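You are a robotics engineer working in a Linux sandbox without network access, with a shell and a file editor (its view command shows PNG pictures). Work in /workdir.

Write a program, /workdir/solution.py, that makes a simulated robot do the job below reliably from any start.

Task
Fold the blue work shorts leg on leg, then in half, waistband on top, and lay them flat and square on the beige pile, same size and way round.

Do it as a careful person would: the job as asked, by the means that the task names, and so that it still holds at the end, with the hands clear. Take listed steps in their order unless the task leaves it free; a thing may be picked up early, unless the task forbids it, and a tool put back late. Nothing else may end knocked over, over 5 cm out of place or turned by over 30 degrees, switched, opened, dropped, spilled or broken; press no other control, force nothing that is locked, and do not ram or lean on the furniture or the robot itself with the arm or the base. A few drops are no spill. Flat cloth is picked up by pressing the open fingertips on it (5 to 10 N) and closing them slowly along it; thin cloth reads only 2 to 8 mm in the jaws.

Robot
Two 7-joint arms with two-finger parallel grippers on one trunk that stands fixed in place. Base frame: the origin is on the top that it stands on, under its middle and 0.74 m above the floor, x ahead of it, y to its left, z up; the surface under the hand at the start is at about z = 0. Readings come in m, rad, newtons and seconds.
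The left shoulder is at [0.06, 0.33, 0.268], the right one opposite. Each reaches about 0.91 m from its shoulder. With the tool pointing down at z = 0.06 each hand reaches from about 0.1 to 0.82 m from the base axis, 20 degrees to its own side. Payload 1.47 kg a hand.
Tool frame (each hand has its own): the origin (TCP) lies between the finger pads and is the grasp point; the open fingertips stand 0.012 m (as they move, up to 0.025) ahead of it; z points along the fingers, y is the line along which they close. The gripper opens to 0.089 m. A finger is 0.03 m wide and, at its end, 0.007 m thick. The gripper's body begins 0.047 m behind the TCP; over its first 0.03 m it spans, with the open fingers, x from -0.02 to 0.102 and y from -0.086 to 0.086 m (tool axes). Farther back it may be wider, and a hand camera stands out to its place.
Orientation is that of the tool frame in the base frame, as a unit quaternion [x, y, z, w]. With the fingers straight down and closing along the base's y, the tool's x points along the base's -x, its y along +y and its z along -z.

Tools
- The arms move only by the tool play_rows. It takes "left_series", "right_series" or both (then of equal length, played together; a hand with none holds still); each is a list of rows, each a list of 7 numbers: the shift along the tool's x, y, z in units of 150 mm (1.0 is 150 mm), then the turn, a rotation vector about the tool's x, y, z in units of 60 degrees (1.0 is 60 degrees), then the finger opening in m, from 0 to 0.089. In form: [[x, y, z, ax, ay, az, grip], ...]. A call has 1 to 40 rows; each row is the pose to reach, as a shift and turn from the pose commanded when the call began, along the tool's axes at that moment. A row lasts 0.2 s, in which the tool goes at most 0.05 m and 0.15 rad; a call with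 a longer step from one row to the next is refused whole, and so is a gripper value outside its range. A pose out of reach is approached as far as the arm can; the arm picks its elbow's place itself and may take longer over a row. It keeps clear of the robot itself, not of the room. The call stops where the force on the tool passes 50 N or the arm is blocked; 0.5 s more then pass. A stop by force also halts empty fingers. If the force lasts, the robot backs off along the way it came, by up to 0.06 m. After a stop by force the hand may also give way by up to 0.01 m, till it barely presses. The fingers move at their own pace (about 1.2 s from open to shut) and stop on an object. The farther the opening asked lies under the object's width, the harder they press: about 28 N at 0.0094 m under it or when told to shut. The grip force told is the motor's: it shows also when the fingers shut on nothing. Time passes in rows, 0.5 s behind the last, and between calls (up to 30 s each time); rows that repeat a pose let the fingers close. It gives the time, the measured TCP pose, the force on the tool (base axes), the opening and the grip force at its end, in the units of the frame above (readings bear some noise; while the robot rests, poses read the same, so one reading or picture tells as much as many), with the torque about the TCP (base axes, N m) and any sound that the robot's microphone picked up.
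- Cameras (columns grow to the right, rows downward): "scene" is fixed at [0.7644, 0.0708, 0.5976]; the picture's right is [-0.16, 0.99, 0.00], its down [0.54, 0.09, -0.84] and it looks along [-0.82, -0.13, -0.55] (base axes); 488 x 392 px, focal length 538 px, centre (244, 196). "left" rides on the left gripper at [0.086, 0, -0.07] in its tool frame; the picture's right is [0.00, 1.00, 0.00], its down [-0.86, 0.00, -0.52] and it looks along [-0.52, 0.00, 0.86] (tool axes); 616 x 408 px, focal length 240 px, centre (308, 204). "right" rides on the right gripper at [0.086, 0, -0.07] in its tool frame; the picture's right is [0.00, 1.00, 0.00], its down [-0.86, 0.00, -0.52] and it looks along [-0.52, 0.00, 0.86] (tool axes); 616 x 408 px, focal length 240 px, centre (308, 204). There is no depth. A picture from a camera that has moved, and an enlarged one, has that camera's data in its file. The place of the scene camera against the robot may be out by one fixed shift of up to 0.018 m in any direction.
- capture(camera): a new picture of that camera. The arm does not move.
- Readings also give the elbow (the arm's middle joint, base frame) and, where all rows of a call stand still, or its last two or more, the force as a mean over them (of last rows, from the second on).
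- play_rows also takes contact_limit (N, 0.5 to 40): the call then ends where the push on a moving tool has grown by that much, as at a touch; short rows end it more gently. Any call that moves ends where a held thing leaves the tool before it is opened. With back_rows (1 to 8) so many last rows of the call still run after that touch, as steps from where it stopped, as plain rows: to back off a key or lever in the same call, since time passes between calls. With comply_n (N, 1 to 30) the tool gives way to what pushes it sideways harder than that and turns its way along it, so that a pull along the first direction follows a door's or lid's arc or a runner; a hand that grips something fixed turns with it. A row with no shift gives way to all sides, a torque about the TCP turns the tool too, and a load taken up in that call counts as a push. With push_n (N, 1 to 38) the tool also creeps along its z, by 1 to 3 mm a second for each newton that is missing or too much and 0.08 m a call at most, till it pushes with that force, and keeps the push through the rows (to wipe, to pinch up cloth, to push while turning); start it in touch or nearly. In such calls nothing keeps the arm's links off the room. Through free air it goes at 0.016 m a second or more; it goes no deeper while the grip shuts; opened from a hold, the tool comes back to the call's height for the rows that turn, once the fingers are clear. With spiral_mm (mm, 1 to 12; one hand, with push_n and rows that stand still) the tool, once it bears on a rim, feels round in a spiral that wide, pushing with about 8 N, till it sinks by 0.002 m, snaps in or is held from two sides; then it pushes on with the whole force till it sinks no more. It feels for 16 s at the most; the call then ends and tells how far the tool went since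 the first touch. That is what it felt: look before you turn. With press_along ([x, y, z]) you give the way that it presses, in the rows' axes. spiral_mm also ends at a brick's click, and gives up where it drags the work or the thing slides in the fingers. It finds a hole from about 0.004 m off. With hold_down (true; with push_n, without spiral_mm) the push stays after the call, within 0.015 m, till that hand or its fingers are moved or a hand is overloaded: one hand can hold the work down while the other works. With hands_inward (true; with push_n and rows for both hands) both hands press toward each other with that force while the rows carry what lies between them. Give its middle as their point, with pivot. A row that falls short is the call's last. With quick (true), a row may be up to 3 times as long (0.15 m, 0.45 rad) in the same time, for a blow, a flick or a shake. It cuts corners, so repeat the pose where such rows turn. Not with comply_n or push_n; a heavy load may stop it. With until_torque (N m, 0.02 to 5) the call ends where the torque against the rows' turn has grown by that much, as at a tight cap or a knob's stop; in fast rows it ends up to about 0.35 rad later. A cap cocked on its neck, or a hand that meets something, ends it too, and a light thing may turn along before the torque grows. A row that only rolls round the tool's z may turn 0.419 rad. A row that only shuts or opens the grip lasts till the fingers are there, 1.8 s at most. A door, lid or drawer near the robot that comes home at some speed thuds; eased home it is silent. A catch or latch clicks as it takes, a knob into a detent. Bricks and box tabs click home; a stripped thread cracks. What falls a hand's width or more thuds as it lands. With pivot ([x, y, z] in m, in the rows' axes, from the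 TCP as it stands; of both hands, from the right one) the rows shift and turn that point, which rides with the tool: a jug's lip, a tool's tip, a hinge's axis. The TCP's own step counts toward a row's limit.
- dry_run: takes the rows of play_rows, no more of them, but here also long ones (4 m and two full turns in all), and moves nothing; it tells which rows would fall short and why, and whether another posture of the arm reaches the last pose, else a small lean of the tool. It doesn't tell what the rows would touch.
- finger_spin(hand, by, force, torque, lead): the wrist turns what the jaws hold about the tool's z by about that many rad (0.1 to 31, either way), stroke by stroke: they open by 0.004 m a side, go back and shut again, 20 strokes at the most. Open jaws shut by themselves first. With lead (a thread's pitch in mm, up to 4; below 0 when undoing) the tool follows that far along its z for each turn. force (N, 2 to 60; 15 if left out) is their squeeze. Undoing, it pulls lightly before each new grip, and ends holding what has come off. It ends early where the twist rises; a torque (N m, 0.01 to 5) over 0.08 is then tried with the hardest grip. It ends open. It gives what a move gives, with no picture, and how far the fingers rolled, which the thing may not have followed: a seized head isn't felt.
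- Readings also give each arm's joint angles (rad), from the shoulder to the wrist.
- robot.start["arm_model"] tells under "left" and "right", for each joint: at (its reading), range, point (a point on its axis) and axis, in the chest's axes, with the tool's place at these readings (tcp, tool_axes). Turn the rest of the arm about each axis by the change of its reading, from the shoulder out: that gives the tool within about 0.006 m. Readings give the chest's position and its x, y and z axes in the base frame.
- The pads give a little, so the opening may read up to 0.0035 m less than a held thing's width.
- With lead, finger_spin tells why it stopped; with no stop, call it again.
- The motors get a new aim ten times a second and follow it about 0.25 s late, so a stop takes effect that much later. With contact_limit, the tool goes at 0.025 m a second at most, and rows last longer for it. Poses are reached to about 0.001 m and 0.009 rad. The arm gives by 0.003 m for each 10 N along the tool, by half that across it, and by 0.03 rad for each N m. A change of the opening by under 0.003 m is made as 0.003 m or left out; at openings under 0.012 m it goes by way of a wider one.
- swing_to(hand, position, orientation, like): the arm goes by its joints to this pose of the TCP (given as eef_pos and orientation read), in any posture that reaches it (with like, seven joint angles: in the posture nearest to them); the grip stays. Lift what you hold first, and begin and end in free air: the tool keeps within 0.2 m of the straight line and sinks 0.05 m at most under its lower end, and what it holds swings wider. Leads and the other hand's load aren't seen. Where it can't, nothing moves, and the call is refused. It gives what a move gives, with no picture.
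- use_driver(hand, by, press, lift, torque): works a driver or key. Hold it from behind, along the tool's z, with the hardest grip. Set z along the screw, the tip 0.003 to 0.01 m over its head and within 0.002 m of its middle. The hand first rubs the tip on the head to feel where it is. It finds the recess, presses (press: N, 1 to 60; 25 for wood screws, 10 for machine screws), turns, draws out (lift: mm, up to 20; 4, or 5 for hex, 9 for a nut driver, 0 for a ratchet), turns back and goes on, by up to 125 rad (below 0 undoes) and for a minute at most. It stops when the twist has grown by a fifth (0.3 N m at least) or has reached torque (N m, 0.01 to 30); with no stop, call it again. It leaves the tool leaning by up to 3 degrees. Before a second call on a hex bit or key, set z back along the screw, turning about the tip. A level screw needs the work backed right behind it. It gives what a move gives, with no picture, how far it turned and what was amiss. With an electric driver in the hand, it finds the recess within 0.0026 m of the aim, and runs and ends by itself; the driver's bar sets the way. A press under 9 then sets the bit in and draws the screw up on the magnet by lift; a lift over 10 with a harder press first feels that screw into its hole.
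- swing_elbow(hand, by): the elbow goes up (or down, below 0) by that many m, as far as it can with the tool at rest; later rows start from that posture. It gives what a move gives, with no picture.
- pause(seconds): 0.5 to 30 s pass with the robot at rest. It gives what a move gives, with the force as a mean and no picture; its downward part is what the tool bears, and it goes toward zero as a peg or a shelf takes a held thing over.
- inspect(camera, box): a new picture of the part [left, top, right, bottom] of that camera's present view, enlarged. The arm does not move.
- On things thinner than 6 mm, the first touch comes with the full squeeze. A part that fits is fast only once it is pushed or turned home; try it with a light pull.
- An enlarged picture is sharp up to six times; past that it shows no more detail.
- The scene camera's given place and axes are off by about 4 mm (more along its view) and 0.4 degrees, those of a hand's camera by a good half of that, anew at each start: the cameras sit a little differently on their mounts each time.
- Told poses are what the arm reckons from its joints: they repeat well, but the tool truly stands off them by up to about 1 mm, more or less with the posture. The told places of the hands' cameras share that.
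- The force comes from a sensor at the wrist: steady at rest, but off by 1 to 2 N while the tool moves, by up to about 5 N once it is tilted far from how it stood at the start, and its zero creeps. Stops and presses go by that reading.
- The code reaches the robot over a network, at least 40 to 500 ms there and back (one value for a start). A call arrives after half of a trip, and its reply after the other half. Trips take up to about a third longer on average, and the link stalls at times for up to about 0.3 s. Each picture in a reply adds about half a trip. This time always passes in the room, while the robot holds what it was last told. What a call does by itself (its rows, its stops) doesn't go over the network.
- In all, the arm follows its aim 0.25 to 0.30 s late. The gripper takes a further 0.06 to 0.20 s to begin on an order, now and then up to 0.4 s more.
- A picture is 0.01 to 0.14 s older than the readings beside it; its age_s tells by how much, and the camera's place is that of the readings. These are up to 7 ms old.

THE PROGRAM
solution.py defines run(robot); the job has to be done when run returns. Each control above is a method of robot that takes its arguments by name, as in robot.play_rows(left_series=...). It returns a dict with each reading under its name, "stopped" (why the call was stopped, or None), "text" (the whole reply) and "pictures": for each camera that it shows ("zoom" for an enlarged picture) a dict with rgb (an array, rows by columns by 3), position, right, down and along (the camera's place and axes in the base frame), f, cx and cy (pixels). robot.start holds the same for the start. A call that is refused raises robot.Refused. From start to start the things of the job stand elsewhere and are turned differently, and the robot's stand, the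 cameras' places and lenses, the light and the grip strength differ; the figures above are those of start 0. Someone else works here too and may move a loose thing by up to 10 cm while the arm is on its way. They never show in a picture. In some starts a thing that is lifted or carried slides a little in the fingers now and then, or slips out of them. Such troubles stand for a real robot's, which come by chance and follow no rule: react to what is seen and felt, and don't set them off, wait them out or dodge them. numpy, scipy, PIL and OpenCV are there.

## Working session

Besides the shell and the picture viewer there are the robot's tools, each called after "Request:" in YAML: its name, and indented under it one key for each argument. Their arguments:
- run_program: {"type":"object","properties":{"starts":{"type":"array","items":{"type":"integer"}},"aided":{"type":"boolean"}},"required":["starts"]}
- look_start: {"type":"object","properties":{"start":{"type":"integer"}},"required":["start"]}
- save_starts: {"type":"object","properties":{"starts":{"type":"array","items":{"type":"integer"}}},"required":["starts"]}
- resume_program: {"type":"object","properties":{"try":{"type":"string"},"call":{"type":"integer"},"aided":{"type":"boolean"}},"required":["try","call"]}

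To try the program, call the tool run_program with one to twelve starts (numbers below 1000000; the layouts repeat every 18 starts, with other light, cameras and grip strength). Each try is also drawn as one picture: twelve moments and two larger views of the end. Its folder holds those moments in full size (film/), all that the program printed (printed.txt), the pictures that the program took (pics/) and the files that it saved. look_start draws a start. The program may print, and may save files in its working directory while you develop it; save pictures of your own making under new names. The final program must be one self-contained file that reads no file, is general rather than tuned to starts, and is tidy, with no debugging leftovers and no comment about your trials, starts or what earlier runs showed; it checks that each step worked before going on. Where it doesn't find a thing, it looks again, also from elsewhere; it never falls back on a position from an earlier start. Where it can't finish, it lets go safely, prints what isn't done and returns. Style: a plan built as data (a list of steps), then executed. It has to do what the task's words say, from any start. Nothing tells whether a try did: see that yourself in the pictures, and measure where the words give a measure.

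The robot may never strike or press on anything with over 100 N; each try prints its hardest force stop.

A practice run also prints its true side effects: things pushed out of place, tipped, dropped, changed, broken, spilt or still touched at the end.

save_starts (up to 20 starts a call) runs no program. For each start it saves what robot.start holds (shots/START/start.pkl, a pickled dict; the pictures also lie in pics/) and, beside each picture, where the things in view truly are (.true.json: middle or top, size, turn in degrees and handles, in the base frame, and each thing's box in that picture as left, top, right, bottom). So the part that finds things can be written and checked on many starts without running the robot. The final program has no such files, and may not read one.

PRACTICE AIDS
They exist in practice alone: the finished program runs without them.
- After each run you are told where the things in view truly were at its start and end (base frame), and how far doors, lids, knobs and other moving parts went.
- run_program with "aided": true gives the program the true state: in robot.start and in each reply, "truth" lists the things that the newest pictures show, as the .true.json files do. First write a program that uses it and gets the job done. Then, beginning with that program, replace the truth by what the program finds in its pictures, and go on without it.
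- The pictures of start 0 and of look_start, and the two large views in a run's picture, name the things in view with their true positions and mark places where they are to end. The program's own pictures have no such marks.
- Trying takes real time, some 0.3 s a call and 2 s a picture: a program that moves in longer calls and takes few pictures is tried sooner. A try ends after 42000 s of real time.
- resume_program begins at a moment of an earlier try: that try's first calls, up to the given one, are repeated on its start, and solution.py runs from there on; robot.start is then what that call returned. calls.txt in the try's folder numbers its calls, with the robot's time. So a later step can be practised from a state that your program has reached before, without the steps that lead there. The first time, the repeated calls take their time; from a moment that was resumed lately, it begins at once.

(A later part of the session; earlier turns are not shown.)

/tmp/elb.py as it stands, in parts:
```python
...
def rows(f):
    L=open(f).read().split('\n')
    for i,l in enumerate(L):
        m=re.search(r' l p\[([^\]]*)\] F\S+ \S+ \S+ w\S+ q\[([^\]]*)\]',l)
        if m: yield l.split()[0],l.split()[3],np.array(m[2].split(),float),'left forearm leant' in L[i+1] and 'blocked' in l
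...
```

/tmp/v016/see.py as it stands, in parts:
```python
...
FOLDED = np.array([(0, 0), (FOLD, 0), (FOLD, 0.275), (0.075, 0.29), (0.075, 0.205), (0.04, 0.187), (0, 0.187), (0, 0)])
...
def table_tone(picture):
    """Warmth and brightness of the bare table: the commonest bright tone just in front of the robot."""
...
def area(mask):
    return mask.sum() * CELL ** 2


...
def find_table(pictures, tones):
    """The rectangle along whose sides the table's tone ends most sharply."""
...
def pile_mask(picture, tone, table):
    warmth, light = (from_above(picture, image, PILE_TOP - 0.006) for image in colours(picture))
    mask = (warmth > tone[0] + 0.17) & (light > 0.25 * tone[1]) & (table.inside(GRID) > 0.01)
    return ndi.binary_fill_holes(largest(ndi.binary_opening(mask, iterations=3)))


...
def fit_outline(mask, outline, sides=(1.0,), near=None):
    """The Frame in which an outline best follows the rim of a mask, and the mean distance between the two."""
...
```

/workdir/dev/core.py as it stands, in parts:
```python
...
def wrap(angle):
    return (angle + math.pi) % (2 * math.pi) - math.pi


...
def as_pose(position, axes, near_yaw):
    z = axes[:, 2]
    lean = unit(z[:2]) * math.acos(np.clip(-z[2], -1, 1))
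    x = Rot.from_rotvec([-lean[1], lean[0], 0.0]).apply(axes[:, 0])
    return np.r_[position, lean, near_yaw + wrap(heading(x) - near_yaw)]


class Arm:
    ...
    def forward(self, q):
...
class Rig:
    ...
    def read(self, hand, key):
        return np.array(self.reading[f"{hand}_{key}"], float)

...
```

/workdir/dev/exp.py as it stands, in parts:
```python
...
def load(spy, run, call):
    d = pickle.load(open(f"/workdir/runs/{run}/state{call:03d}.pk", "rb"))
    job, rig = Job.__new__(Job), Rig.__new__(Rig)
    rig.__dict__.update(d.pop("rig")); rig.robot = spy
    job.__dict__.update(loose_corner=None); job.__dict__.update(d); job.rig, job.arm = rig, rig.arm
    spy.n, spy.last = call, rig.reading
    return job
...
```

View /tmp/m.png

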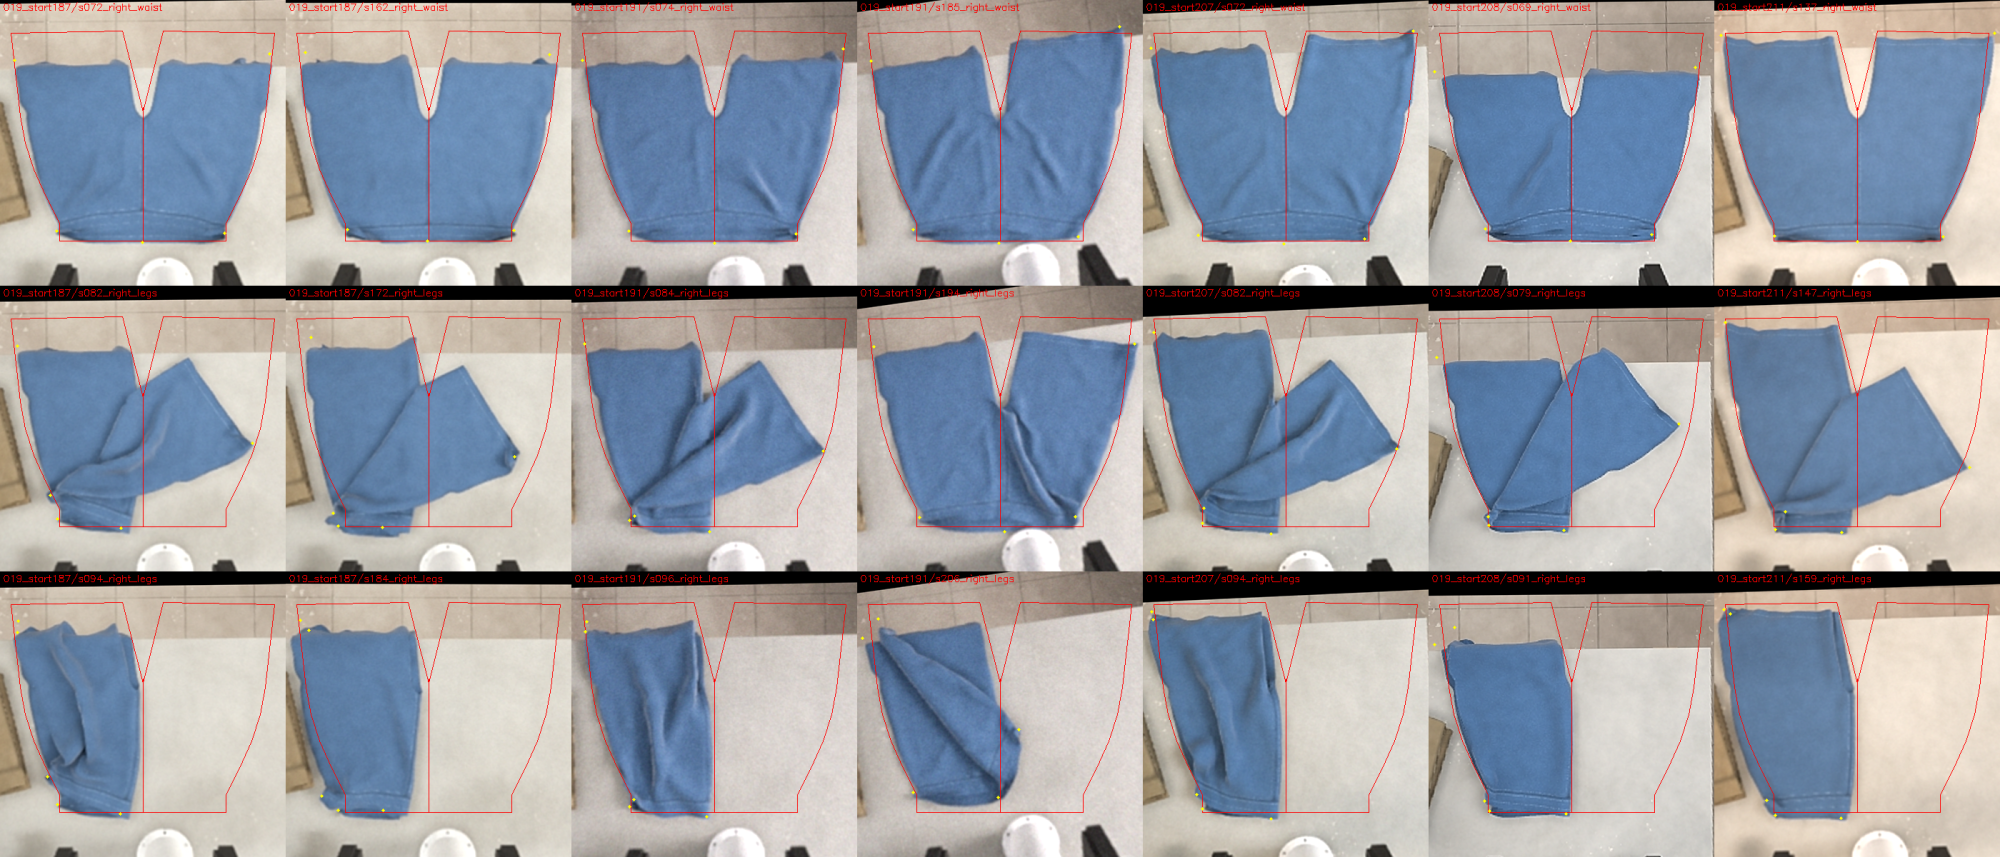

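```bash
cd /workdir; cat > /tmp/tw.py <<'E'
import sys,glob,pickle,re; sys.path.insert(0,'/workdir/dev')
from job import *
np.set_printoptions(precision=3,suppress=True,linewidth=200)
st=pickle.load(open('/workdir/shots/169/start.pkl','rb')); A={h[0]:Arm(st,h) for h in HANDS}
for f in sorted(glob.glob('/workdir/runs/01[689]*/log.txt')):
    L=open(f).read().split('\n'); ang=None
    for i,l in enumerate(L):
        m=re.search(r'\] hips .*float64\(([^)]*)\)',l)
        if m: ang=float(m[1])
        if '== fold_legs' in l:
            j=next(k for k in range(i,len(L)) if '] pinch' in L[k])
            out=[]
            seq=[x for x in L[i:j] if '  . play' in x][-1:]+[x for x in L[j:j+12] if '  . play' in x][:3]
            for x in seq:
                m=re.search(r' ([lr]) p\[([^\]]*)\] F\S+ \S+ \S+ w(\S+) q\[([^\]]*)\]',x); a=A[m[1]].forward(np.array(m[4].split(),float)); p=as_pose(a[0],a[1],0)
                out.append(f"p{p[:3]} lean{math.degrees(np.linalg.norm(p[3:5])):3.0f} yaw{math.degrees(wrap(p[5]-ang)):5.0f} w{1000*float(m[3]):.1f}")
            hem=[x for x in L[j:] if '] hem' in x]
            print(f[14:26],' | '.join(out[:2]),hem[0].split('hem')[1][:17] if hem else '')
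E
python3 /tmp/tw.py; grep -E "^\[(18[6-9]|19[0-4]) " runs/019_start191/log.txt | cut -c1-260 | grep -v "\] pic"
```

```text
016_start162 p[0.554 0.275 0.029] lean  0 yaw  180 w4.9 | p[ 0.597 -0.038  0.039] lean  0 yaw  180 w4.9  [ 0.229 -0.248] 
016_start164 p[ 0.13  -0.082  0.029] lean  1 yaw -180 w8.8 | p[0.347 0.14  0.038] lean  1 yaw  180 w8.4  [ 0.263 -0.246] 
016_start165 p[ 0.204 -0.462  0.032] lean 13 yaw  -42 w7.9 | p[ 0.23  -0.144  0.042] lean  0 yaw   42 w2.9  [ 0.239 -0.246] 
016_start166 p[ 0.262 -0.371  0.03 ] lean 10 yaw  -11 w7.2 | p[ 0.281 -0.057  0.041] lean  0 yaw   11 w5.2  [ 0.248 -0.246] 
016_start178 p[ 0.266 -0.357  0.03 ] lean  9 yaw  -25 w6.1 | p[ 0.186 -0.07   0.04 ] lean  0 yaw   26 w5.1  [ 0.197 -0.257] 
018_start169 p[ 0.182 -0.451  0.03 ] lean 17 yaw  -43 w11.2 | p[ 0.202 -0.129  0.043] lean  1 yaw   43 w10.8  [ 0.214 -0.215] 
018_start198 p[0.614 0.236 0.025] lean  0 yaw  180 w8.0 | p[ 0.606 -0.073  0.04 ] lean  0 yaw -180 w7.7  [ 0.174 -0.237] 
018_start203 p[ 0.25  -0.413  0.03 ] lean 10 yaw  -29 w4.0 | p[ 0.216 -0.08   0.042] lean  0 yaw   28 w4.0  [ 0.162 -0.241] 
018_start204 p[ 0.192 -0.481  0.028] lean 10 yaw  -46 w5.2 | p[ 0.219 -0.173  0.043] lean  6 yaw   45 w4.8  [ 0.155 -0.239] 
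018_start204 p[ 0.196 -0.488  0.03 ] lean  9 yaw  -45 w6.0 | p[ 0.223 -0.181  0.041] lean  6 yaw   44 w4.8  [ 0.147 -0.233] 
018_start206 p[ 0.189 -0.502  0.031] lean  8 yaw  -51 w5.3 | p[ 0.198 -0.156  0.041] lean  7 yaw   51 w4.8  [ 0.108 -0.216] 
018_start209 p[ 0.215 -0.46   0.029] lean 11 yaw  -43 w6.4 | p[ 0.199 -0.12   0.044] lean  0 yaw   43 w5.3  [ 0.155 -0.222] 
018_start209 p[ 0.229 -0.474  0.029] lean  6 yaw  -42 w5.3 | p[ 0.213 -0.128  0.043] lean  1 yaw   42 w5.3  [ 0.134 -0.233] 
019_start187 p[ 0.181 -0.442  0.03 ] lean 22 yaw  -42 w10.9 | p[ 0.196 -0.136  0.042] lean  5 yaw   42 w9.9  [ 0.182 -0.243] 
019_start187 p[ 0.188 -0.459  0.029] lean 18 yaw  -44 w6.7 | p[ 0.202 -0.139  0.043] lean  6 yaw   45 w6.4  [ 0.162 -0.2  ] 
019_start191 p[ 0.178 -0.446  0.032] lean 21 yaw  -44 w8.4 | p[ 0.192 -0.137  0.043] lean  6 yaw   44 w5.1  [ 0.167 -0.244] 
019_start191 p[ 0.144 -0.437  0.032] lean 29 yaw  -43 w6.9 | p[ 0.147 -0.372  0.134] lean 25 yaw  -18 w6.9  [ 0.368 -0.303] 
019_start207 p[ 0.196 -0.46   0.031] lean 16 yaw  -42 w5.0 | p[ 0.22  -0.149  0.043] lean  4 yaw   40 w5.0  [ 0.177 -0.25 ] 
019_start208 p[ 0.255 -0.38   0.031] lean 14 yaw  -15 w5.2 | p[ 0.254 -0.062  0.039] lean  1 yaw   14 w4.8  [ 0.224 -0.238] 
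019_start211 p[ 0.179 -0.448  0.031] lean 20 yaw  -43 w5.9 | p[ 0.2   -0.13   0.043] lean  4 yaw   42 w5.6  [ 0.129 -0.243] 
[186 t367.0] survey 0.19210625 [0.182 0.03 ] 0.0325814118763228 0.004121508428819384
[186 t367.0] hips 0.004359675347899282 (array([ 0.138, -0.274]), np.float64(-0.14081598010414886))
[186 t367.0] covered 1.0 [-0.252  0.253]
[186 t367.0] == fold_legs
[186 t367.0] corner [ 0.009 -0.174]
[186 t367.0] corner [0.018 0.19 ]
[187 t369.9]   . play_rows 6 r p[ 0.14 -0.43  0.1 ] F[0.1, -0.7, -0.5] w0.0504 q[-0.3  -0.83 -0.69  2.97 -0.41  1.36  0.39] 
[187 t369.9]   .. right joints allow a turn about the tool's z of: [2.793, -4.189]
[188 t371.2]   . play_rows 3 r p[ 0.141 -0.433  0.032] F[-0.1, -0.6, -0.4] w0.0504 q[-0.12 -0.38 -0.9   2.96 -0.36  0.99  0.28] 
[188 t371.2]   .. right joints allow a turn about the tool's z of: [2.967, -4.014]
[189 t375.3]   . play_rows 8 r p[ 0.141 -0.433  0.032] F[0.7, 0.3, 8.0] w0.0069 q[-0.12 -0.38 -0.91  2.96 -0.36  0.98  0.27] 
[189 t375.3]   .. right joints allow a turn about the tool's z of: [2.967, -3.84]
[189 t375.3] pinch {'right': (array([ 0.141, -0.433,  0.032]), array([0.7, 0.3, 8. ]), np.float64(6.8999999999999995))}
[190 t377.4]   . play_rows 22 r p[ 0.148 -0.372  0.134] F[0.9, -1.6, -1.5] w0.0069 q[-0.05 -1.02 -0.41  3.   -0.25  1.56  0.31] 
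[190 t377.4]   .. right hand out of reach, approached as far as the arm can: row 7 (row 7: the arm would meet the robot's body; short by 0.004 m and 0.017 rad) | right joints allow a turn about the tool's z of: [0.0, 0.0]
[191 t379.1]   . play_rows 1 r p[ 0.149 -0.372  0.134] F[0.1, -1.1, -0.6] w0.0501 q[-0.05 -1.02 -0.41  3.   -0.25  1.56  0.31] 
[191 t379.1]   .. right joints allow a turn about the tool's z of: [0.175, -0.175]
[192 t380.0]   . play_rows 5 r p[ 0.145 -0.367  0.134] F[0.5, -1.0, -0.5] w0.0501 q[-0.02 -1.   -0.4   3.   -0.24  1.57  0.35] 
[192 t380.0]   .. right hand out of reach, approached as far as the arm can: row 1 (row 1: the arm would meet the robot's body; short by 0.004 m and 0.017 rad) | right joints allow a turn about the tool's z of: [0.0, 0.0]
[193 t382.7]   . swing_to  r p[ 0.287 -0.294  0.589] F[-0.4, 0.1, -0.2] w0.0501 q[ 0.22 -0.64  0.    1.55 -0.06  1.96  0.19] 
```

```bash
cd /workdir; grep -h "out of reach" runs/01[689]*/log.txt | wc -l; grep "out of reach" runs/01[689]*/log.txt | sed 's/|.*//' | cut -c6-250; grep -h "leant\|hardest" runs/019*/log.txt | cut -c1-200 | head; cat > /tmp/p210.py <<'E'
import sys,glob,pickle; sys.path.insert(0,'/workdir/dev')
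from job import *
fs=sorted(glob.glob('/workdir/runs/019_start210/s*.pkl'))[:6]; rows=[]
for a,b in zip(fs[::2],fs[1::2]):
    P={f.split('_')[-2]:pickle.load(open(f,'rb')) for f in (a,b)}; tone={h:table_tone(p) for h,p in P.items()}; T=find_table(P,tone)
    print(tone,T.middle,T.size,T.axis)
    m=pile_mask(P['left'],tone['left'],T); f,mis=fit_outline(m,FOLDED,(1.,-1.)); print(area(m),mis,f and (f.origin,f.angle))
    rows.append(np.hstack([P['left']['rgb'],P['right']['rgb']]))
cv2.imwrite('/tmp/m.png',np.vstack(rows)[...,::-1])
E
python3 /tmp/p210.py
```

```text
7
016_start162/log.txt:[92 t188.8]   .. left hand out of reach, approached as far as the arm can: row 17 (row 17: the arm would meet the other arm; short by 0.013 m and 0.0 rad) 
018_start169/log.txt:[19 t43.5]   .. left hand out of reach, approached as far as the arm can: row 1 
018_start198/log.txt:[79 t174.2]   .. left hand out of reach, approached as far as the arm can: row 2 (row 2: the arm would meet the other arm; short by 0.01 m and 0.0 rad) 
018_start198/log.txt:[80 t175.2]   .. left hand out of reach, approached as far as the arm can: row 1 (row 1: the arm would meet the other arm; short by 0.018 m and 0.0 rad) 
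018_start198/log.txt:[91 t202.1]   .. left hand out of reach, approached as far as the arm can: row 18 (row 18: the arm would meet the other arm; short by 0.015 m and 0.0 rad) 
019_start191/log.txt:[190 t377.4]   .. right hand out of reach, approached as far as the arm can: row 7 (row 7: the arm would meet the robot's body; short by 0.004 m and 0.017 rad) 
019_start191/log.txt:[192 t380.0]   .. right hand out of reach, approached as far as the arm can: row 1 (row 1: the arm would meet the robot's body; short by 0.004 m and 0.017 rad) 
{'left': (np.float64(-0.007499999999999675), np.float32(174.34937)), 'right': (np.float64(0.0725000000000004), np.float32(168.82074))} [ 0.25125 -0.1725 ] [0.6975 0.735 ] [1. 0.]
0.00171875 0.14062023061685427 (array([-0.11564394, -0.47289549]), np.float64(-1.0480466843146186))
{'left': (np.float64(-0.007499999999999675), np.float32(173.62589)), 'right': (np.float64(0.0725000000000004), np.float32(160.2914))} [ 0.25125 -0.1725 ] [0.6975 0.735 ] [1. 0.]
0.00185625 0.13426502560883424 (array([-0.07981615, -0.45509292]), np.float64(-1.1444206157730363))
{'left': (np.float64(-0.007499999999999675), np.float32(164.13048)), 'right': (np.float64(0.0725000000000004), np.float32(165.03104))} [ 0.25125 -0.165  ] [0.6975 0.72  ] [1. 0.]
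0.0037187500000000003 0.09968888010106985 (array([-0.01628677,  0.2079294 ]), np.float64(-1.784762882552279))
```

View /tmp/m.png

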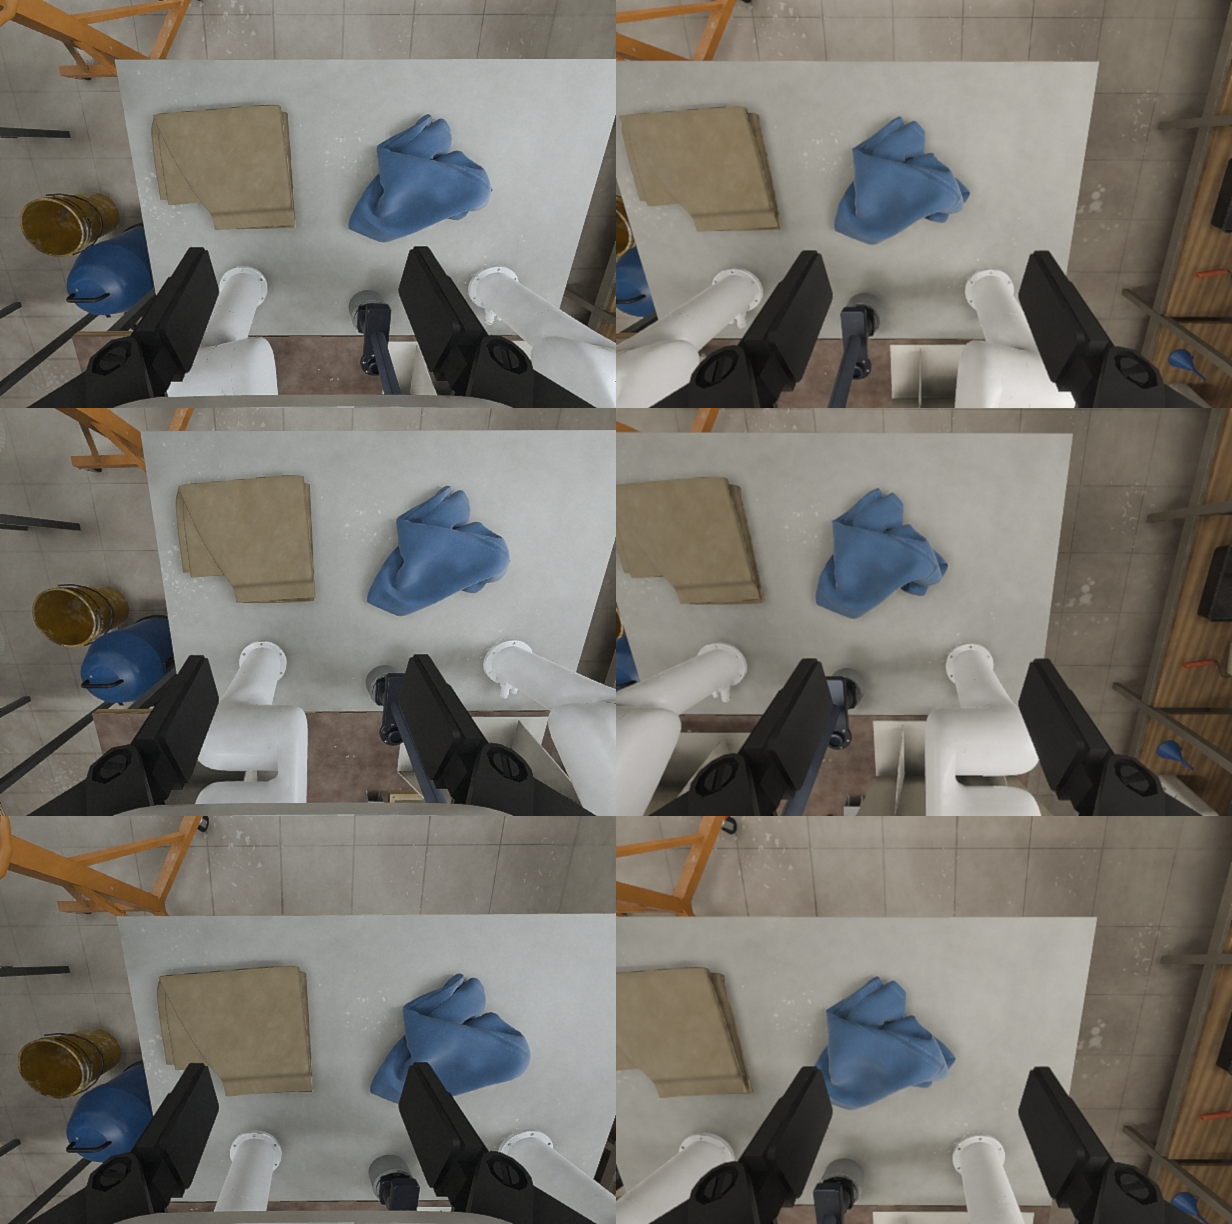

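```bash
cd /workdir; grep -E "^\[(7[3-9]|8[0-9]|9[0-3]) " runs/018_start198/log.txt | grep -v "\] pic\|\.\. [a-z]* joints" | cut -c1-300; grep -E "^\[(9[0-3]) " runs/016_start162/log.txt | grep -v "\] pic\|\.\. [a-z]* joints" | cut -c1-300
```

```text
[73 t155.7]   . play_rows 3 r p[ 0.42  -0.484  0.3  ] F[0.1, 0.0, 0.1] w0.0496 q[-0.35 -0.29 -0.05  2.13 -0.01  1.31  0.01] 
[74 t158.8]   . play_rows 6 l p[0.456 0.3   0.101] F[-0.4, 0.1, 0.3] w0.0496 q[ 0.48 -0.03 -0.4   2.48 -0.02  0.7  -0.19] 
[75 t160.2]   . play_rows 3 l p[0.457 0.298 0.032] F[0.0, 0.2, 0.3] w0.0496 q[ 0.46  0.17 -0.37  2.51  0.13  0.47 -0.3 ] 
[76 t164.6]   . play_rows 8 l p[0.458 0.297 0.027] F[-1.3, -0.8, 6.9] w0.0036 q[ 0.45  0.19 -0.35  2.51  0.15  0.45 -0.31] 
[76 t164.6] pinch {'left': (array([0.458, 0.297, 0.027]), array([-1.3, -0.8,  6.9]), np.float64(3.6))}
[77 t171.2]   . play_rows 29 l p[ 0.182 -0.182  0.04 ] F[0.5, 0.8, 0.3] w0.0036 q[ 1.1   0.48  0.24  2.01 -0.17  0.68  0.63] 
[78 t173.0]   . play_rows 1 l p[ 0.183 -0.182  0.04 ] F[0.1, 0.1, 0.2] w0.0503 q[ 1.1   0.48  0.24  2.01 -0.17  0.68  0.63] 
[79 t174.2]   . play_rows 2 l p[ 0.164 -0.2    0.04 ] F[0.0, 0.2, 0.2] w0.0503 q[ 1.15  0.51  0.24  1.95 -0.19  0.7   0.68] 
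[79 t174.2]   .. left hand out of reach, approached as far as the arm can: row 2 (row 2: the arm would meet the other arm; short by 0.01 m and 0.0 rad) | left joints allow a turn about the tool's z of: [0.873, -2.793]
[80 t175.2]   . play_rows 3 l p[ 0.164 -0.199  0.055] F[-0.2, -0.2, 0.3] w0.0503 q[ 1.14  0.48  0.25  1.95 -0.18  0.74  0.68] 
[80 t175.2]   .. left hand out of reach, approached as far as the arm can: row 1 (row 1: the arm would meet the other arm; short by 0.018 m and 0.0 rad) | left joints allow a turn about the tool's z of: [0.0, -2.793]
[81 t176.9]   . swing_to  r p[ 0.307 -0.374  0.383] F[0.1, -0.1, -0.4] w0.0496 q[-0.23 -0.94  0.    2.37  0.05  1.49 -0.22] 
[82 t179.3]   . swing_to  l p[0.434 0.08  0.59 ] F[0.1, 0.3, 0.1] w0.0503 q[ 0.74  0.09 -0.04  0.88 -0.19  1.94  0.61] 
[84 t179.3] survey 0.1087125 [ 0.454 -0.261] 3.1102480791250517 0.006214093519007809
[84 t179.3] strip 0.0015174101410650796 (array([-0.008,  0.002]), np.float64(-0.020802747343415362))
[84 t179.3] == fold_onto_pile
[84 t179.3] edges -0.0014621695911079893 0.2662772128133136 [0.267 0.258] 0.2581182889304714
[85 t182.5]   . play_rows 6 l p[0.364 0.065 0.099] F[0.0, 0.3, 0.3] w0.0751 q[ 0.84 -0.01 -0.12  2.46 -0.    0.69 -0.89] r p[ 0.355 -0.143  0.099] F[-0.1, -0.5, -0.1] w0.0745 q[-0.7  -0.57  1.29  2.6   0.74  0.87  1.62] 
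[86 t183.9]   . play_rows 3 l p[0.364 0.064 0.036] F[-0.3, 0.2, 0.3] w0.0751 q[ 0.82  0.16 -0.1   2.49  0.04  0.49 -0.92] r p[ 0.356 -0.143  0.036] F[-0.4, -0.2, -0.3] w0.0745 q[-1.03 -0.43  1.7   2.63  0.8   0.61  1.6 ] 
[87 t189.5]   . play_rows 10 l p[0.366 0.062 0.031] F[-0.5, 0.5, 9.4] w0.0083 q[ 0.82  0.18 -0.09  2.49  0.04  0.47 -0.92] r p[ 0.36  -0.141  0.03 ] F[0.3, 0.7, 9.6] w0.0104 q[-1.09 -0.43  1.77  2.62  0.82  0.59  1.58] 
[87 t189.5] pinch {'left': (array([0.366, 0.062, 0.031]), array([-0.5,  0.5,  9.4]), np.float64(8.3)), 'right': (array([ 0.36 , -0.141,  0.03 ]), array([0.3, 0.7, 9.6]), np.float64(10.4))}
[88 t192.9]   . play_rows 13 l p[0.361 0.065 0.354] F[-0.2, -4.5, -1.3] w0.008 q[ 0.79 -0.25 -0.06  1.94 -0.02  1.46 -0.88] r p[ 0.356 -0.142  0.356] F[-0.4, 4.8, -1.5] w0.0104 q[-0.56 -0.68  0.76  2.06  0.46  1.62  1.71] 
[88 t192.9] hang 4.643298124353351
[90 t197.2]   . play_rows 15 l p[ 0.488 -0.281  0.35 ] F[0.2, -4.3, -2.1] w0.008 q[ 0.96  0.58 -0.    1.1   0.    0.92 -0.66] r p[ 0.482 -0.488  0.35 ] F[-0.1, 4.5, -0.7] w0.0104 q[-0.83 -0.1   0.44  1.79  0.04  1.45  1.22] 
[90 t197.2] there 4.39313779947398
[91 t202.1]   . play_rows 19 l p[ 0.234 -0.275  0.094] F[-0.5, -3.4, -0.5] w0.008 q[ 1.23  0.67  0.08  1.48 -0.06  0.98 -0.28] r p[ 0.216 -0.481  0.08 ] F[1.1, 3.9, 0.2] w0.0104 q[-0.66 -0.59 -0.14  3.01 -0.1   0.81  0.9 ] 
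[91 t202.1]   .. left hand out of reach, approached as far as the arm can: row 18 (row 18: the arm would meet the other arm; short by 0.015 m and 0.0 rad) | left joints allow a turn about the tool's z of: [3.142, -3.316] | right joints allow a turn about the tool's z of: [1.396, -4.712]
[92 t203.7]   . play_rows 1 l p[ 0.234 -0.274  0.094] F[-0.1, 0.2, 0.2] w0.0496 q[ 1.23  0.67  0.08  1.48 -0.06  0.98 -0.28] r p[ 0.216 -0.482  0.081] F[-0.3, 0.0, -0.3] w0.0503 q[-0.66 -0.58 -0.14  3.01 -0.1   0.81  0.9 ] 
[92 t203.7] == check_result
[93 t205.1]   . play_rows 2 l p[ 0.233 -0.274  0.14 ] F[0.0, -0.1, 0.3] w0.0496 q[ 1.25  0.62  0.05  1.44 -0.03  1.09 -0.3 ] r p[ 0.216 -0.482  0.14 ] F[-0.2, -0.2, -0.2] w0.0503 q[-0.68 -0.88 -0.11  2.99 -0.1   1.04  0.92] 
[91 t184.1]   . play_rows 15 l p[ 0.476 -0.277  0.346] F[-0.2, -1.7, -1.9] w0.0103 q[ 0.97  0.58 -0.    1.09  0.01  0.98 -0.66] r p[ 0.468 -0.481  0.346] F[0.1, 1.5, -1.1] w0.0099 q[-0.81 -0.17  0.41  1.86  0.06  1.43  1.2 ] 
[91 t184.1] there 1.6048890344590312
[92 t188.8]   . play_rows 19 l p[ 0.224 -0.267  0.101] F[-0.1, 0.0, -0.3] w0.0103 q[ 1.27  0.63  0.04  1.53 -0.03  0.98 -0.3 ] r p[ 0.206 -0.468  0.092] F[0.9, 0.0, -0.5] w0.0095 q[-0.45 -0.72 -0.38  3.02 -0.3   0.96  1.08] 
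[92 t188.8]   .. left hand out of reach, approached as far as the arm can: row 17 (row 17: the arm would meet the other arm; short by 0.013 m and 0.0 rad) | left joints allow a turn about the tool's z of: [3.142, -3.84] | right joints allow a turn about the tool's z of: [1.571, -4.887]
[93 t190.2]   . play_rows 1 l p[ 0.224 -0.267  0.1  ] F[-0.2, 0.2, -0.2] w0.0498 q[ 1.27  0.63  0.04  1.53 -0.03  0.98 -0.3 ] r p[ 0.206 -0.468  0.092] F[0.2, -0.1, -0.3] w0.0498 q[-0.45 -0.72 -0.38  3.02 -0.3   0.96  1.08] 
[93 t190.2] == check_result
```

```bash
cd /workdir; ls; wc -l dev/*.py; cat dev/core.py
```

```text
dev
pics
runs
shots
solution.py
start0
  152 dev/base.py
  290 dev/core.py
   35 dev/dbg.py
   37 dev/exp.py
  603 dev/job.py
   69 dev/kin.py
   30 dev/live.py
   57 dev/mockrun.py
   18 dev/mont.py
   19 dev/near.py
  111 dev/prim.py
  194 dev/see.py
   55 dev/t2.py
   27 dev/tops.py
   38 dev/trials.py
    1 dev/variants.py
   27 dev/zoom.py
 1763 total
import math
from contextlib import suppress

import cv2
import numpy as np
from scipy import ndimage as ndi
from scipy.optimize import least_squares
from scipy.spatial.transform import Rotation as Rot

HANDS = ("left", "right")
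OTHER = {"left": "right", "right": "left"}
SIDE = {"left": 1.0, "right": -1.0}
OPEN = 0.089
DOWN = np.diag([-1.0, 1.0, -1.0])
MAST = np.array([-0.02, 0.0])
HEADROOM = 0.6


class Trouble(Exception):
    """A step did not work out."""


def unit(v):
    v = np.asarray(v, float)
    return v / max(np.linalg.norm(v), 1e-9)


def wrap(angle):
    return (angle + math.pi) % (2 * math.pi) - math.pi


def heading(v):
    return math.atan2(v[1], v[0])


def toward(angle):
    return np.array([math.cos(angle), math.sin(angle)])


def left_of(v):
    return np.array([-v[1], v[0]])


def matrix(pose):
    """Tool axes of a pose [x, y, z, lean_x, lean_y, yaw].

    The fingers point down, leant by |lean| toward (lean_x, lean_y); yaw is the heading of the camera's side."""
    swing = Rot.from_rotvec([pose[4], -pose[3], 0.0])
    return (swing * Rot.from_rotvec([0.0, 0.0, pose[5] + math.pi])).as_matrix() @ DOWN


def as_pose(position, axes, near_yaw):
    z = axes[:, 2]
    lean = unit(z[:2]) * math.acos(np.clip(-z[2], -1, 1))
    x = Rot.from_rotvec([-lean[1], lean[0], 0.0]).apply(axes[:, 0])
    return np.r_[position, lean, near_yaw + wrap(heading(x) - near_yaw)]


class Arm:
    """One arm's kinematics, from the model that the robot gives at the start."""

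    def __init__(self, start, hand):
        model, chest = start["arm_model"][hand], np.array(start["chest position"])
        self.at, self.range = np.array(model["at"]), np.array(model["range"])
        self.points = np.array(model["point"]) + chest
        self.axes = np.array([unit(a) for a in model["axis"]])
        self.tcp = np.array(model["tcp"]) + chest
        self.tool = Rot.from_matrix(np.array(model["tool_axes"]).T).as_matrix()
        self.shoulder = self.points[0]
        self.overhang = None

    def forward(self, q):
        turns = Rot.from_rotvec(self.axes * (q - self.at)[:, None]).as_matrix()
        R, t, points, axes = np.eye(3), np.zeros(3), [], []
        for turn, point, axis in zip(turns, self.points, self.axes):
            points.append(R @ point + t)
            axes.append(R @ axis)
            t = R @ (point - turn @ point) + t
            R = R @ turn
        return R @ self.tcp + t, R @ self.tool, np.array(points), np.array(axes)

    def swivel(self, q):
        """Angle of the elbow round the line from shoulder to wrist: 0 on top, positive to the arm's left."""
        points = self.forward(q)[2]
        line = unit(points[4] - points[0])
        left = unit(np.r_[left_of(line), 0.0])
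        elbow = points[3] - points[0]
        return math.atan2(elbow @ left, elbow @ np.cross(line, left))

    def solve(self, q, pose, swivel=None, rounds=40):
        """Joint angles for a pose, going from q by the least joint motion; also what is left of the error."""
        axes_wanted = matrix(pose)
        for _ in range(rounds):
            tcp, tool, points, axes = self.forward(q)
            error = np.r_[pose[:3] - tcp, 0.3 * Rot.from_matrix(axes_wanted @ tool.T).as_rotvec()]
            J = np.r_[np.cross(axes, tcp - points).T, 0.3 * axes.T]
            if swivel is not None:
                now = self.swivel(q)
                J = np.r_[J, [[0.1 * (self.swivel(q + 1e-3 * e) - now) / 1e-3 for e in np.eye(7)]]]
                error = np.r_[error, 0.1 * (swivel - now)]
            if np.linalg.norm(error) < 5e-4:
                break
            step = J.T @ np.linalg.solve(J @ J.T + 1e-4 * np.eye(len(J)), error)
            q = np.clip(q + step * min(1.0, 0.3 / abs(step).max()), *self.range.T)
        return q, np.linalg.norm(error)

    def links(self, q):
        """Points along the arm from the shoulder to the TCP, and in the housings beside the elbow and the wrist."""
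        tcp, _, p, axes = self.forward(q)
        crook = p[4] + 0.26 * axes[4] * np.sign(axes[4] @ (p[3] - p[4]))
        chain = np.array([p[0], p[2], p[3], crook, p[4], p[6], tcp])
        housings = np.array([p[k] + out * axes[k] for k in (3, 5) for out in (-0.04, 0.04)])
        return np.concatenate([np.linspace(a, b, 7) for a, b in zip(chain, chain[1:])]), housings

    def bearing(self, point):
        return heading(np.asarray(point)[:2] - self.shoulder[:2])

    def room(self, points):
        """How far points are from the space over the table's end in which furniture may hang."""
        if self.overhang is None:
            return np.full(len(points), np.inf)
        normal, limit = self.overhang
        return np.hypot(np.maximum(limit - points[:, :2] @ normal, 0), np.maximum(HEADROOM - points[:, 2], 0))

    def pose(self, point, yaw=None):
        """Fingers down at a point, leant toward or away from the shoulder only as far as reach and headroom need."""
        bearing = self.bearing(point)
        leans = np.radians(np.arange(-40, 110, 0.5))[:, None]
        out, up = np.r_[toward(bearing), 0.0], np.array([0.0, 0.0, 1.0])
        back = point + 0.247 * (up * np.cos(leans) - out * np.sin(leans))
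        wrist = np.linalg.norm(back - 0.076 * (out * np.cos(leans) + up * np.sin(leans)) - self.shoulder, axis=1)
        miss = np.maximum(np.maximum(0.185 - wrist, wrist - 0.61), 0) + 0.03 * np.maximum(0.105 - self.room(back), 0)
        lean = leans[np.argmin(1000 * miss + abs(leans[:, 0])), 0]
        return np.r_[point, lean * toward(bearing), bearing if yaw is None else bearing + wrap(yaw - bearing)]


class Rig:
    """Both arms: paths as lists of poses, grips and pictures."""

    def __init__(self, robot):
        self.robot, self.reading = robot, robot.start
        self.arm = {h: Arm(robot.start, h) for h in HANDS}
        self.grip = {h: OPEN for h in HANDS}
        self.tucked = set()
        self.yaw = {h: self.arm[h].bearing(self.read(h, "eef_pos")) for h in HANDS}

    def read(self, hand, key):
        return np.array(self.reading[f"{hand}_{key}"], float)

    def where(self, hand):
        axes = Rot.from_quat(self.read(hand, "orientation")).as_matrix()
        return as_pose(self.read(hand, "eef_pos"), axes, self.yaw[hand])

    def shifted(self, hand, shift):
        here = self.where(hand)
        return self.arm[hand].pose(here[:3] + shift, here[5])

    def take(self, reading):
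        self.reading = reading
        if reading["stopped"]:
            raise Trouble(reading["stopped"])

    def picture(self, camera):
        return self.robot.capture(camera=camera)["pictures"][camera]

    def play(self, poses, grips=None, **options):
        """Plays one pose a row for each hand named, with the given openings or else with the grips as they are."""
        while True:
            count = min(39, *map(len, poses.values()))
            for hand in poses if grips is None else ():
                count = self.set_elbow(hand, poses[hand][:count])
            series = {}
            for hand, path in poses.items():
                base, widths = self.where(hand), grips[hand] if grips else [self.grip[hand]] * count
                axes = matrix(base)
                series[hand + "_series"] = [
                    [*axes.T @ (p[:3] - base[:3]) / 0.15, *Rot.from_matrix(axes.T @ matrix(p)).as_rotvec() / math.radians(60), width]
                    for p, width in zip(path, widths)]
                self.yaw[hand], self.grip[hand] = path[count - 1][5], widths[-1]
            self.take(self.robot.play_rows(**{name: np.array(rows).tolist() for name, rows in series.items()}, **options))
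            if count == len(path):
                return
            poses = {h: [(self.where(h) + rest[count]) / 2, *rest[count:]] for h, rest in poses.items()}

    def strain(self, hand, q, path):
        """For each pose of a path followed from q: by how much the arm misses the pose, or comes too near the mast,
        what overhangs the table's end, or a posture in which its elbow may flip over."""
        arm, strains = self.arm[hand], []
        for before, pose in zip([path[0], *path], path):
            q, error = arm.solve(arm.solve(q, (before + pose) / 2, rounds=4)[0], pose, rounds=6)
            (links, housings), swivel = arm.links(q), arm.swivel(q)
            faults = [error - 0.003, 0.095 - np.linalg.norm(links[:, :2] - MAST, axis=1).min(), 0.05 * (abs(swivel) - 1.3),
                      0.02 * (abs(q[2]) - (2.2 if hand in self.tucked else 1.5))]
            if hand in self.tucked:
                room = arm.room(np.r_[links, housings]).min()
                faults += [3 * (0.08 - room), 0.1 * (SIDE[hand] * swivel + 0.3), 0.15 * (q[1] + 0.45)]
            strains.append(np.maximum(faults, 0).sum())
        return np.array(strains)

    def set_elbow(self, hand, path):
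        """Raises or lowers the elbow if the path needs it; gives the number of rows for which that will do."""
        arm, q, here = self.arm[hand], self.read(hand, "joint angles"), self.where(hand)
        strains, postures = [self.strain(hand, q, [here, *path])], [q]
        if strains[0].max() < 0.008:
            return len(path)
        for swivel in np.sign(arm.swivel(q)) * np.array([0.5, 0.3, 0.7, 0.15, 0.03, 0.9, 1.1]):
            postures.append(arm.solve(q, here, swivel)[0])
            strains.append(self.strain(hand, postures[-1], [here, *path]))
        strains = np.array(strains)
        least = np.minimum(np.minimum.accumulate(strains, axis=1), strains[:, 0].min())
        excess = np.c_[strains - least, np.ones(len(strains))] > 0.02
        rows = excess.argmax(1) - 1
        best = np.argmax(rows - strains.sum(1) + 0.05 * (np.arange(len(rows)) == 0))
        rise = arm.forward(postures[best])[2][3, 2] - arm.forward(q)[2][3, 2]
        if abs(rise) > 0.004:
            self.take(self.robot.swing_elbow(hand=hand, by=float(rise)))
        return max(rows[best], min(2, len(path)))

    def move(self, ways, speed=0.2, ease=False, **options):
        """Goes through the given poses (as many for each hand) at up to speed m/s."""
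        knots = {h: np.array([self.where(h), *way]) for h, way in ways.items()}
        steps = [np.diff(k, axis=0) for k in knots.values()]
        length = np.max([np.maximum(np.linalg.norm(s[:, :3], axis=1), np.linalg.norm(s[:, 3:], axis=1) / 3.1)
                         for s in steps], axis=0)
        rows = np.maximum(length / (0.2 * speed), 1e-3)
        marks = np.r_[0, np.cumsum(rows if ease else np.ceil(rows))]
        if ease:
            count = math.ceil(marks[-1]) + 2
            pace = np.minimum(np.minimum(np.arange(1, count + 1), np.arange(count, 0, -1)), 3.0)
            ticks = np.cumsum(pace) / pace.sum() * marks[-1]
        else:
            ticks = np.arange(1, marks[-1] + 1)
        if speed > 0.22:
            options["quick"] = True
        self.play({h: np.array([np.interp(ticks, marks, column) for column in k.T]).T for h, k in knots.items()}, **options)

    def set_grips(self, widths):
        self.play({h: [self.where(h)] for h in widths}, {h: [w] for h, w in widths.items()})

    def swing(self, hand, pose, like=None):
        """Goes to a pose by the joints, into the posture given or else with the elbow up or tucked."""
        arm = self.arm[hand]
        if like is None:
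            upright, swivel = arm.pose(pose[:3]), -0.7 * SIDE[hand] * (hand in self.tucked)
            like = arm.solve(np.array([-SIDE[hand] * arm.bearing(pose), -0.2, 0.0, 2.1, 0.0, 1.2, 0.0]), upright, 0.0)[0]
            for share in (0.33, 0.67, 1.0):
                like = arm.solve(like, upright + share * (pose - upright), share * swivel)[0]
        reading = self.robot.swing_to(hand=hand, position=pose[:3].tolist(), like=like.tolist(),
                                      orientation=Rot.from_matrix(matrix(pose)).as_quat().tolist())
        self.yaw[hand] = pose[5]
        self.take(reading)

    def make_room(self, hand, point):
        """Takes the other hand aside if it is near a point that this one has to reach."""
        other = OTHER[hand]
        pose = self.where(other)
        if SIDE[other] * (pose[1] - point[1]) < 0.24:
            y = np.clip(point[1] + 0.3 * SIDE[other], -0.55, 0.55)
            self.swing_both({other: self.arm[other].pose([0.42, y, 0.2])})

    def tuck(self, hand):
        """Keeps the elbow inward from now on. An elbow that has to pass over the top for that does it with the arm
        pointing inward, where it stands out least."""
        arm, here = self.arm[hand], self.where(hand)
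        if hand not in self.tucked and self.read(hand, "joint angles")[1] > -0.2:
            pose = arm.pose([*arm.shoulder[:2] + 0.52 * toward(-1.1 * SIDE[hand]), 0.3], here[5] - 0.5 * SIDE[hand])
            self.make_room(hand, pose)
            self.move({hand: [pose]}, 0.4)
            q = self.read(hand, "joint angles")
            with suppress(self.robot.Refused):
                self.swing(hand, pose, arm.solve(np.r_[-1.3, -0.45, 2.0, q[3:]], pose, -0.45 * SIDE[hand])[0])
        self.tucked.add(hand)

    def duck(self):
        """Lowers the elbow of an arm that was blocked, which takes it off what it met."""
        for hand in HANDS:
            if f"({hand} hand): the arm was blocked" in (self.reading.get("stopped") or ""):
                with suppress(self.robot.Refused):
                    self.reading = self.robot.swing_elbow(hand=hand, by=-0.05)

    def swing_both(self, goals):
        """Swings the hands to their poses one after the other, and goes straight where no such way is found."""
        waiting = {h: p for h, p in goals.items() if np.linalg.norm(p - self.where(h)) > 0.03}
        for hand in 2 * list(waiting):
            if hand in waiting:
                with suppress(self.robot.Refused):
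                    self.swing(hand, waiting[hand])
                    del waiting[hand]
        if waiting:
            self.move({h: [p] for h, p in waiting.items()}, 0.3)
```

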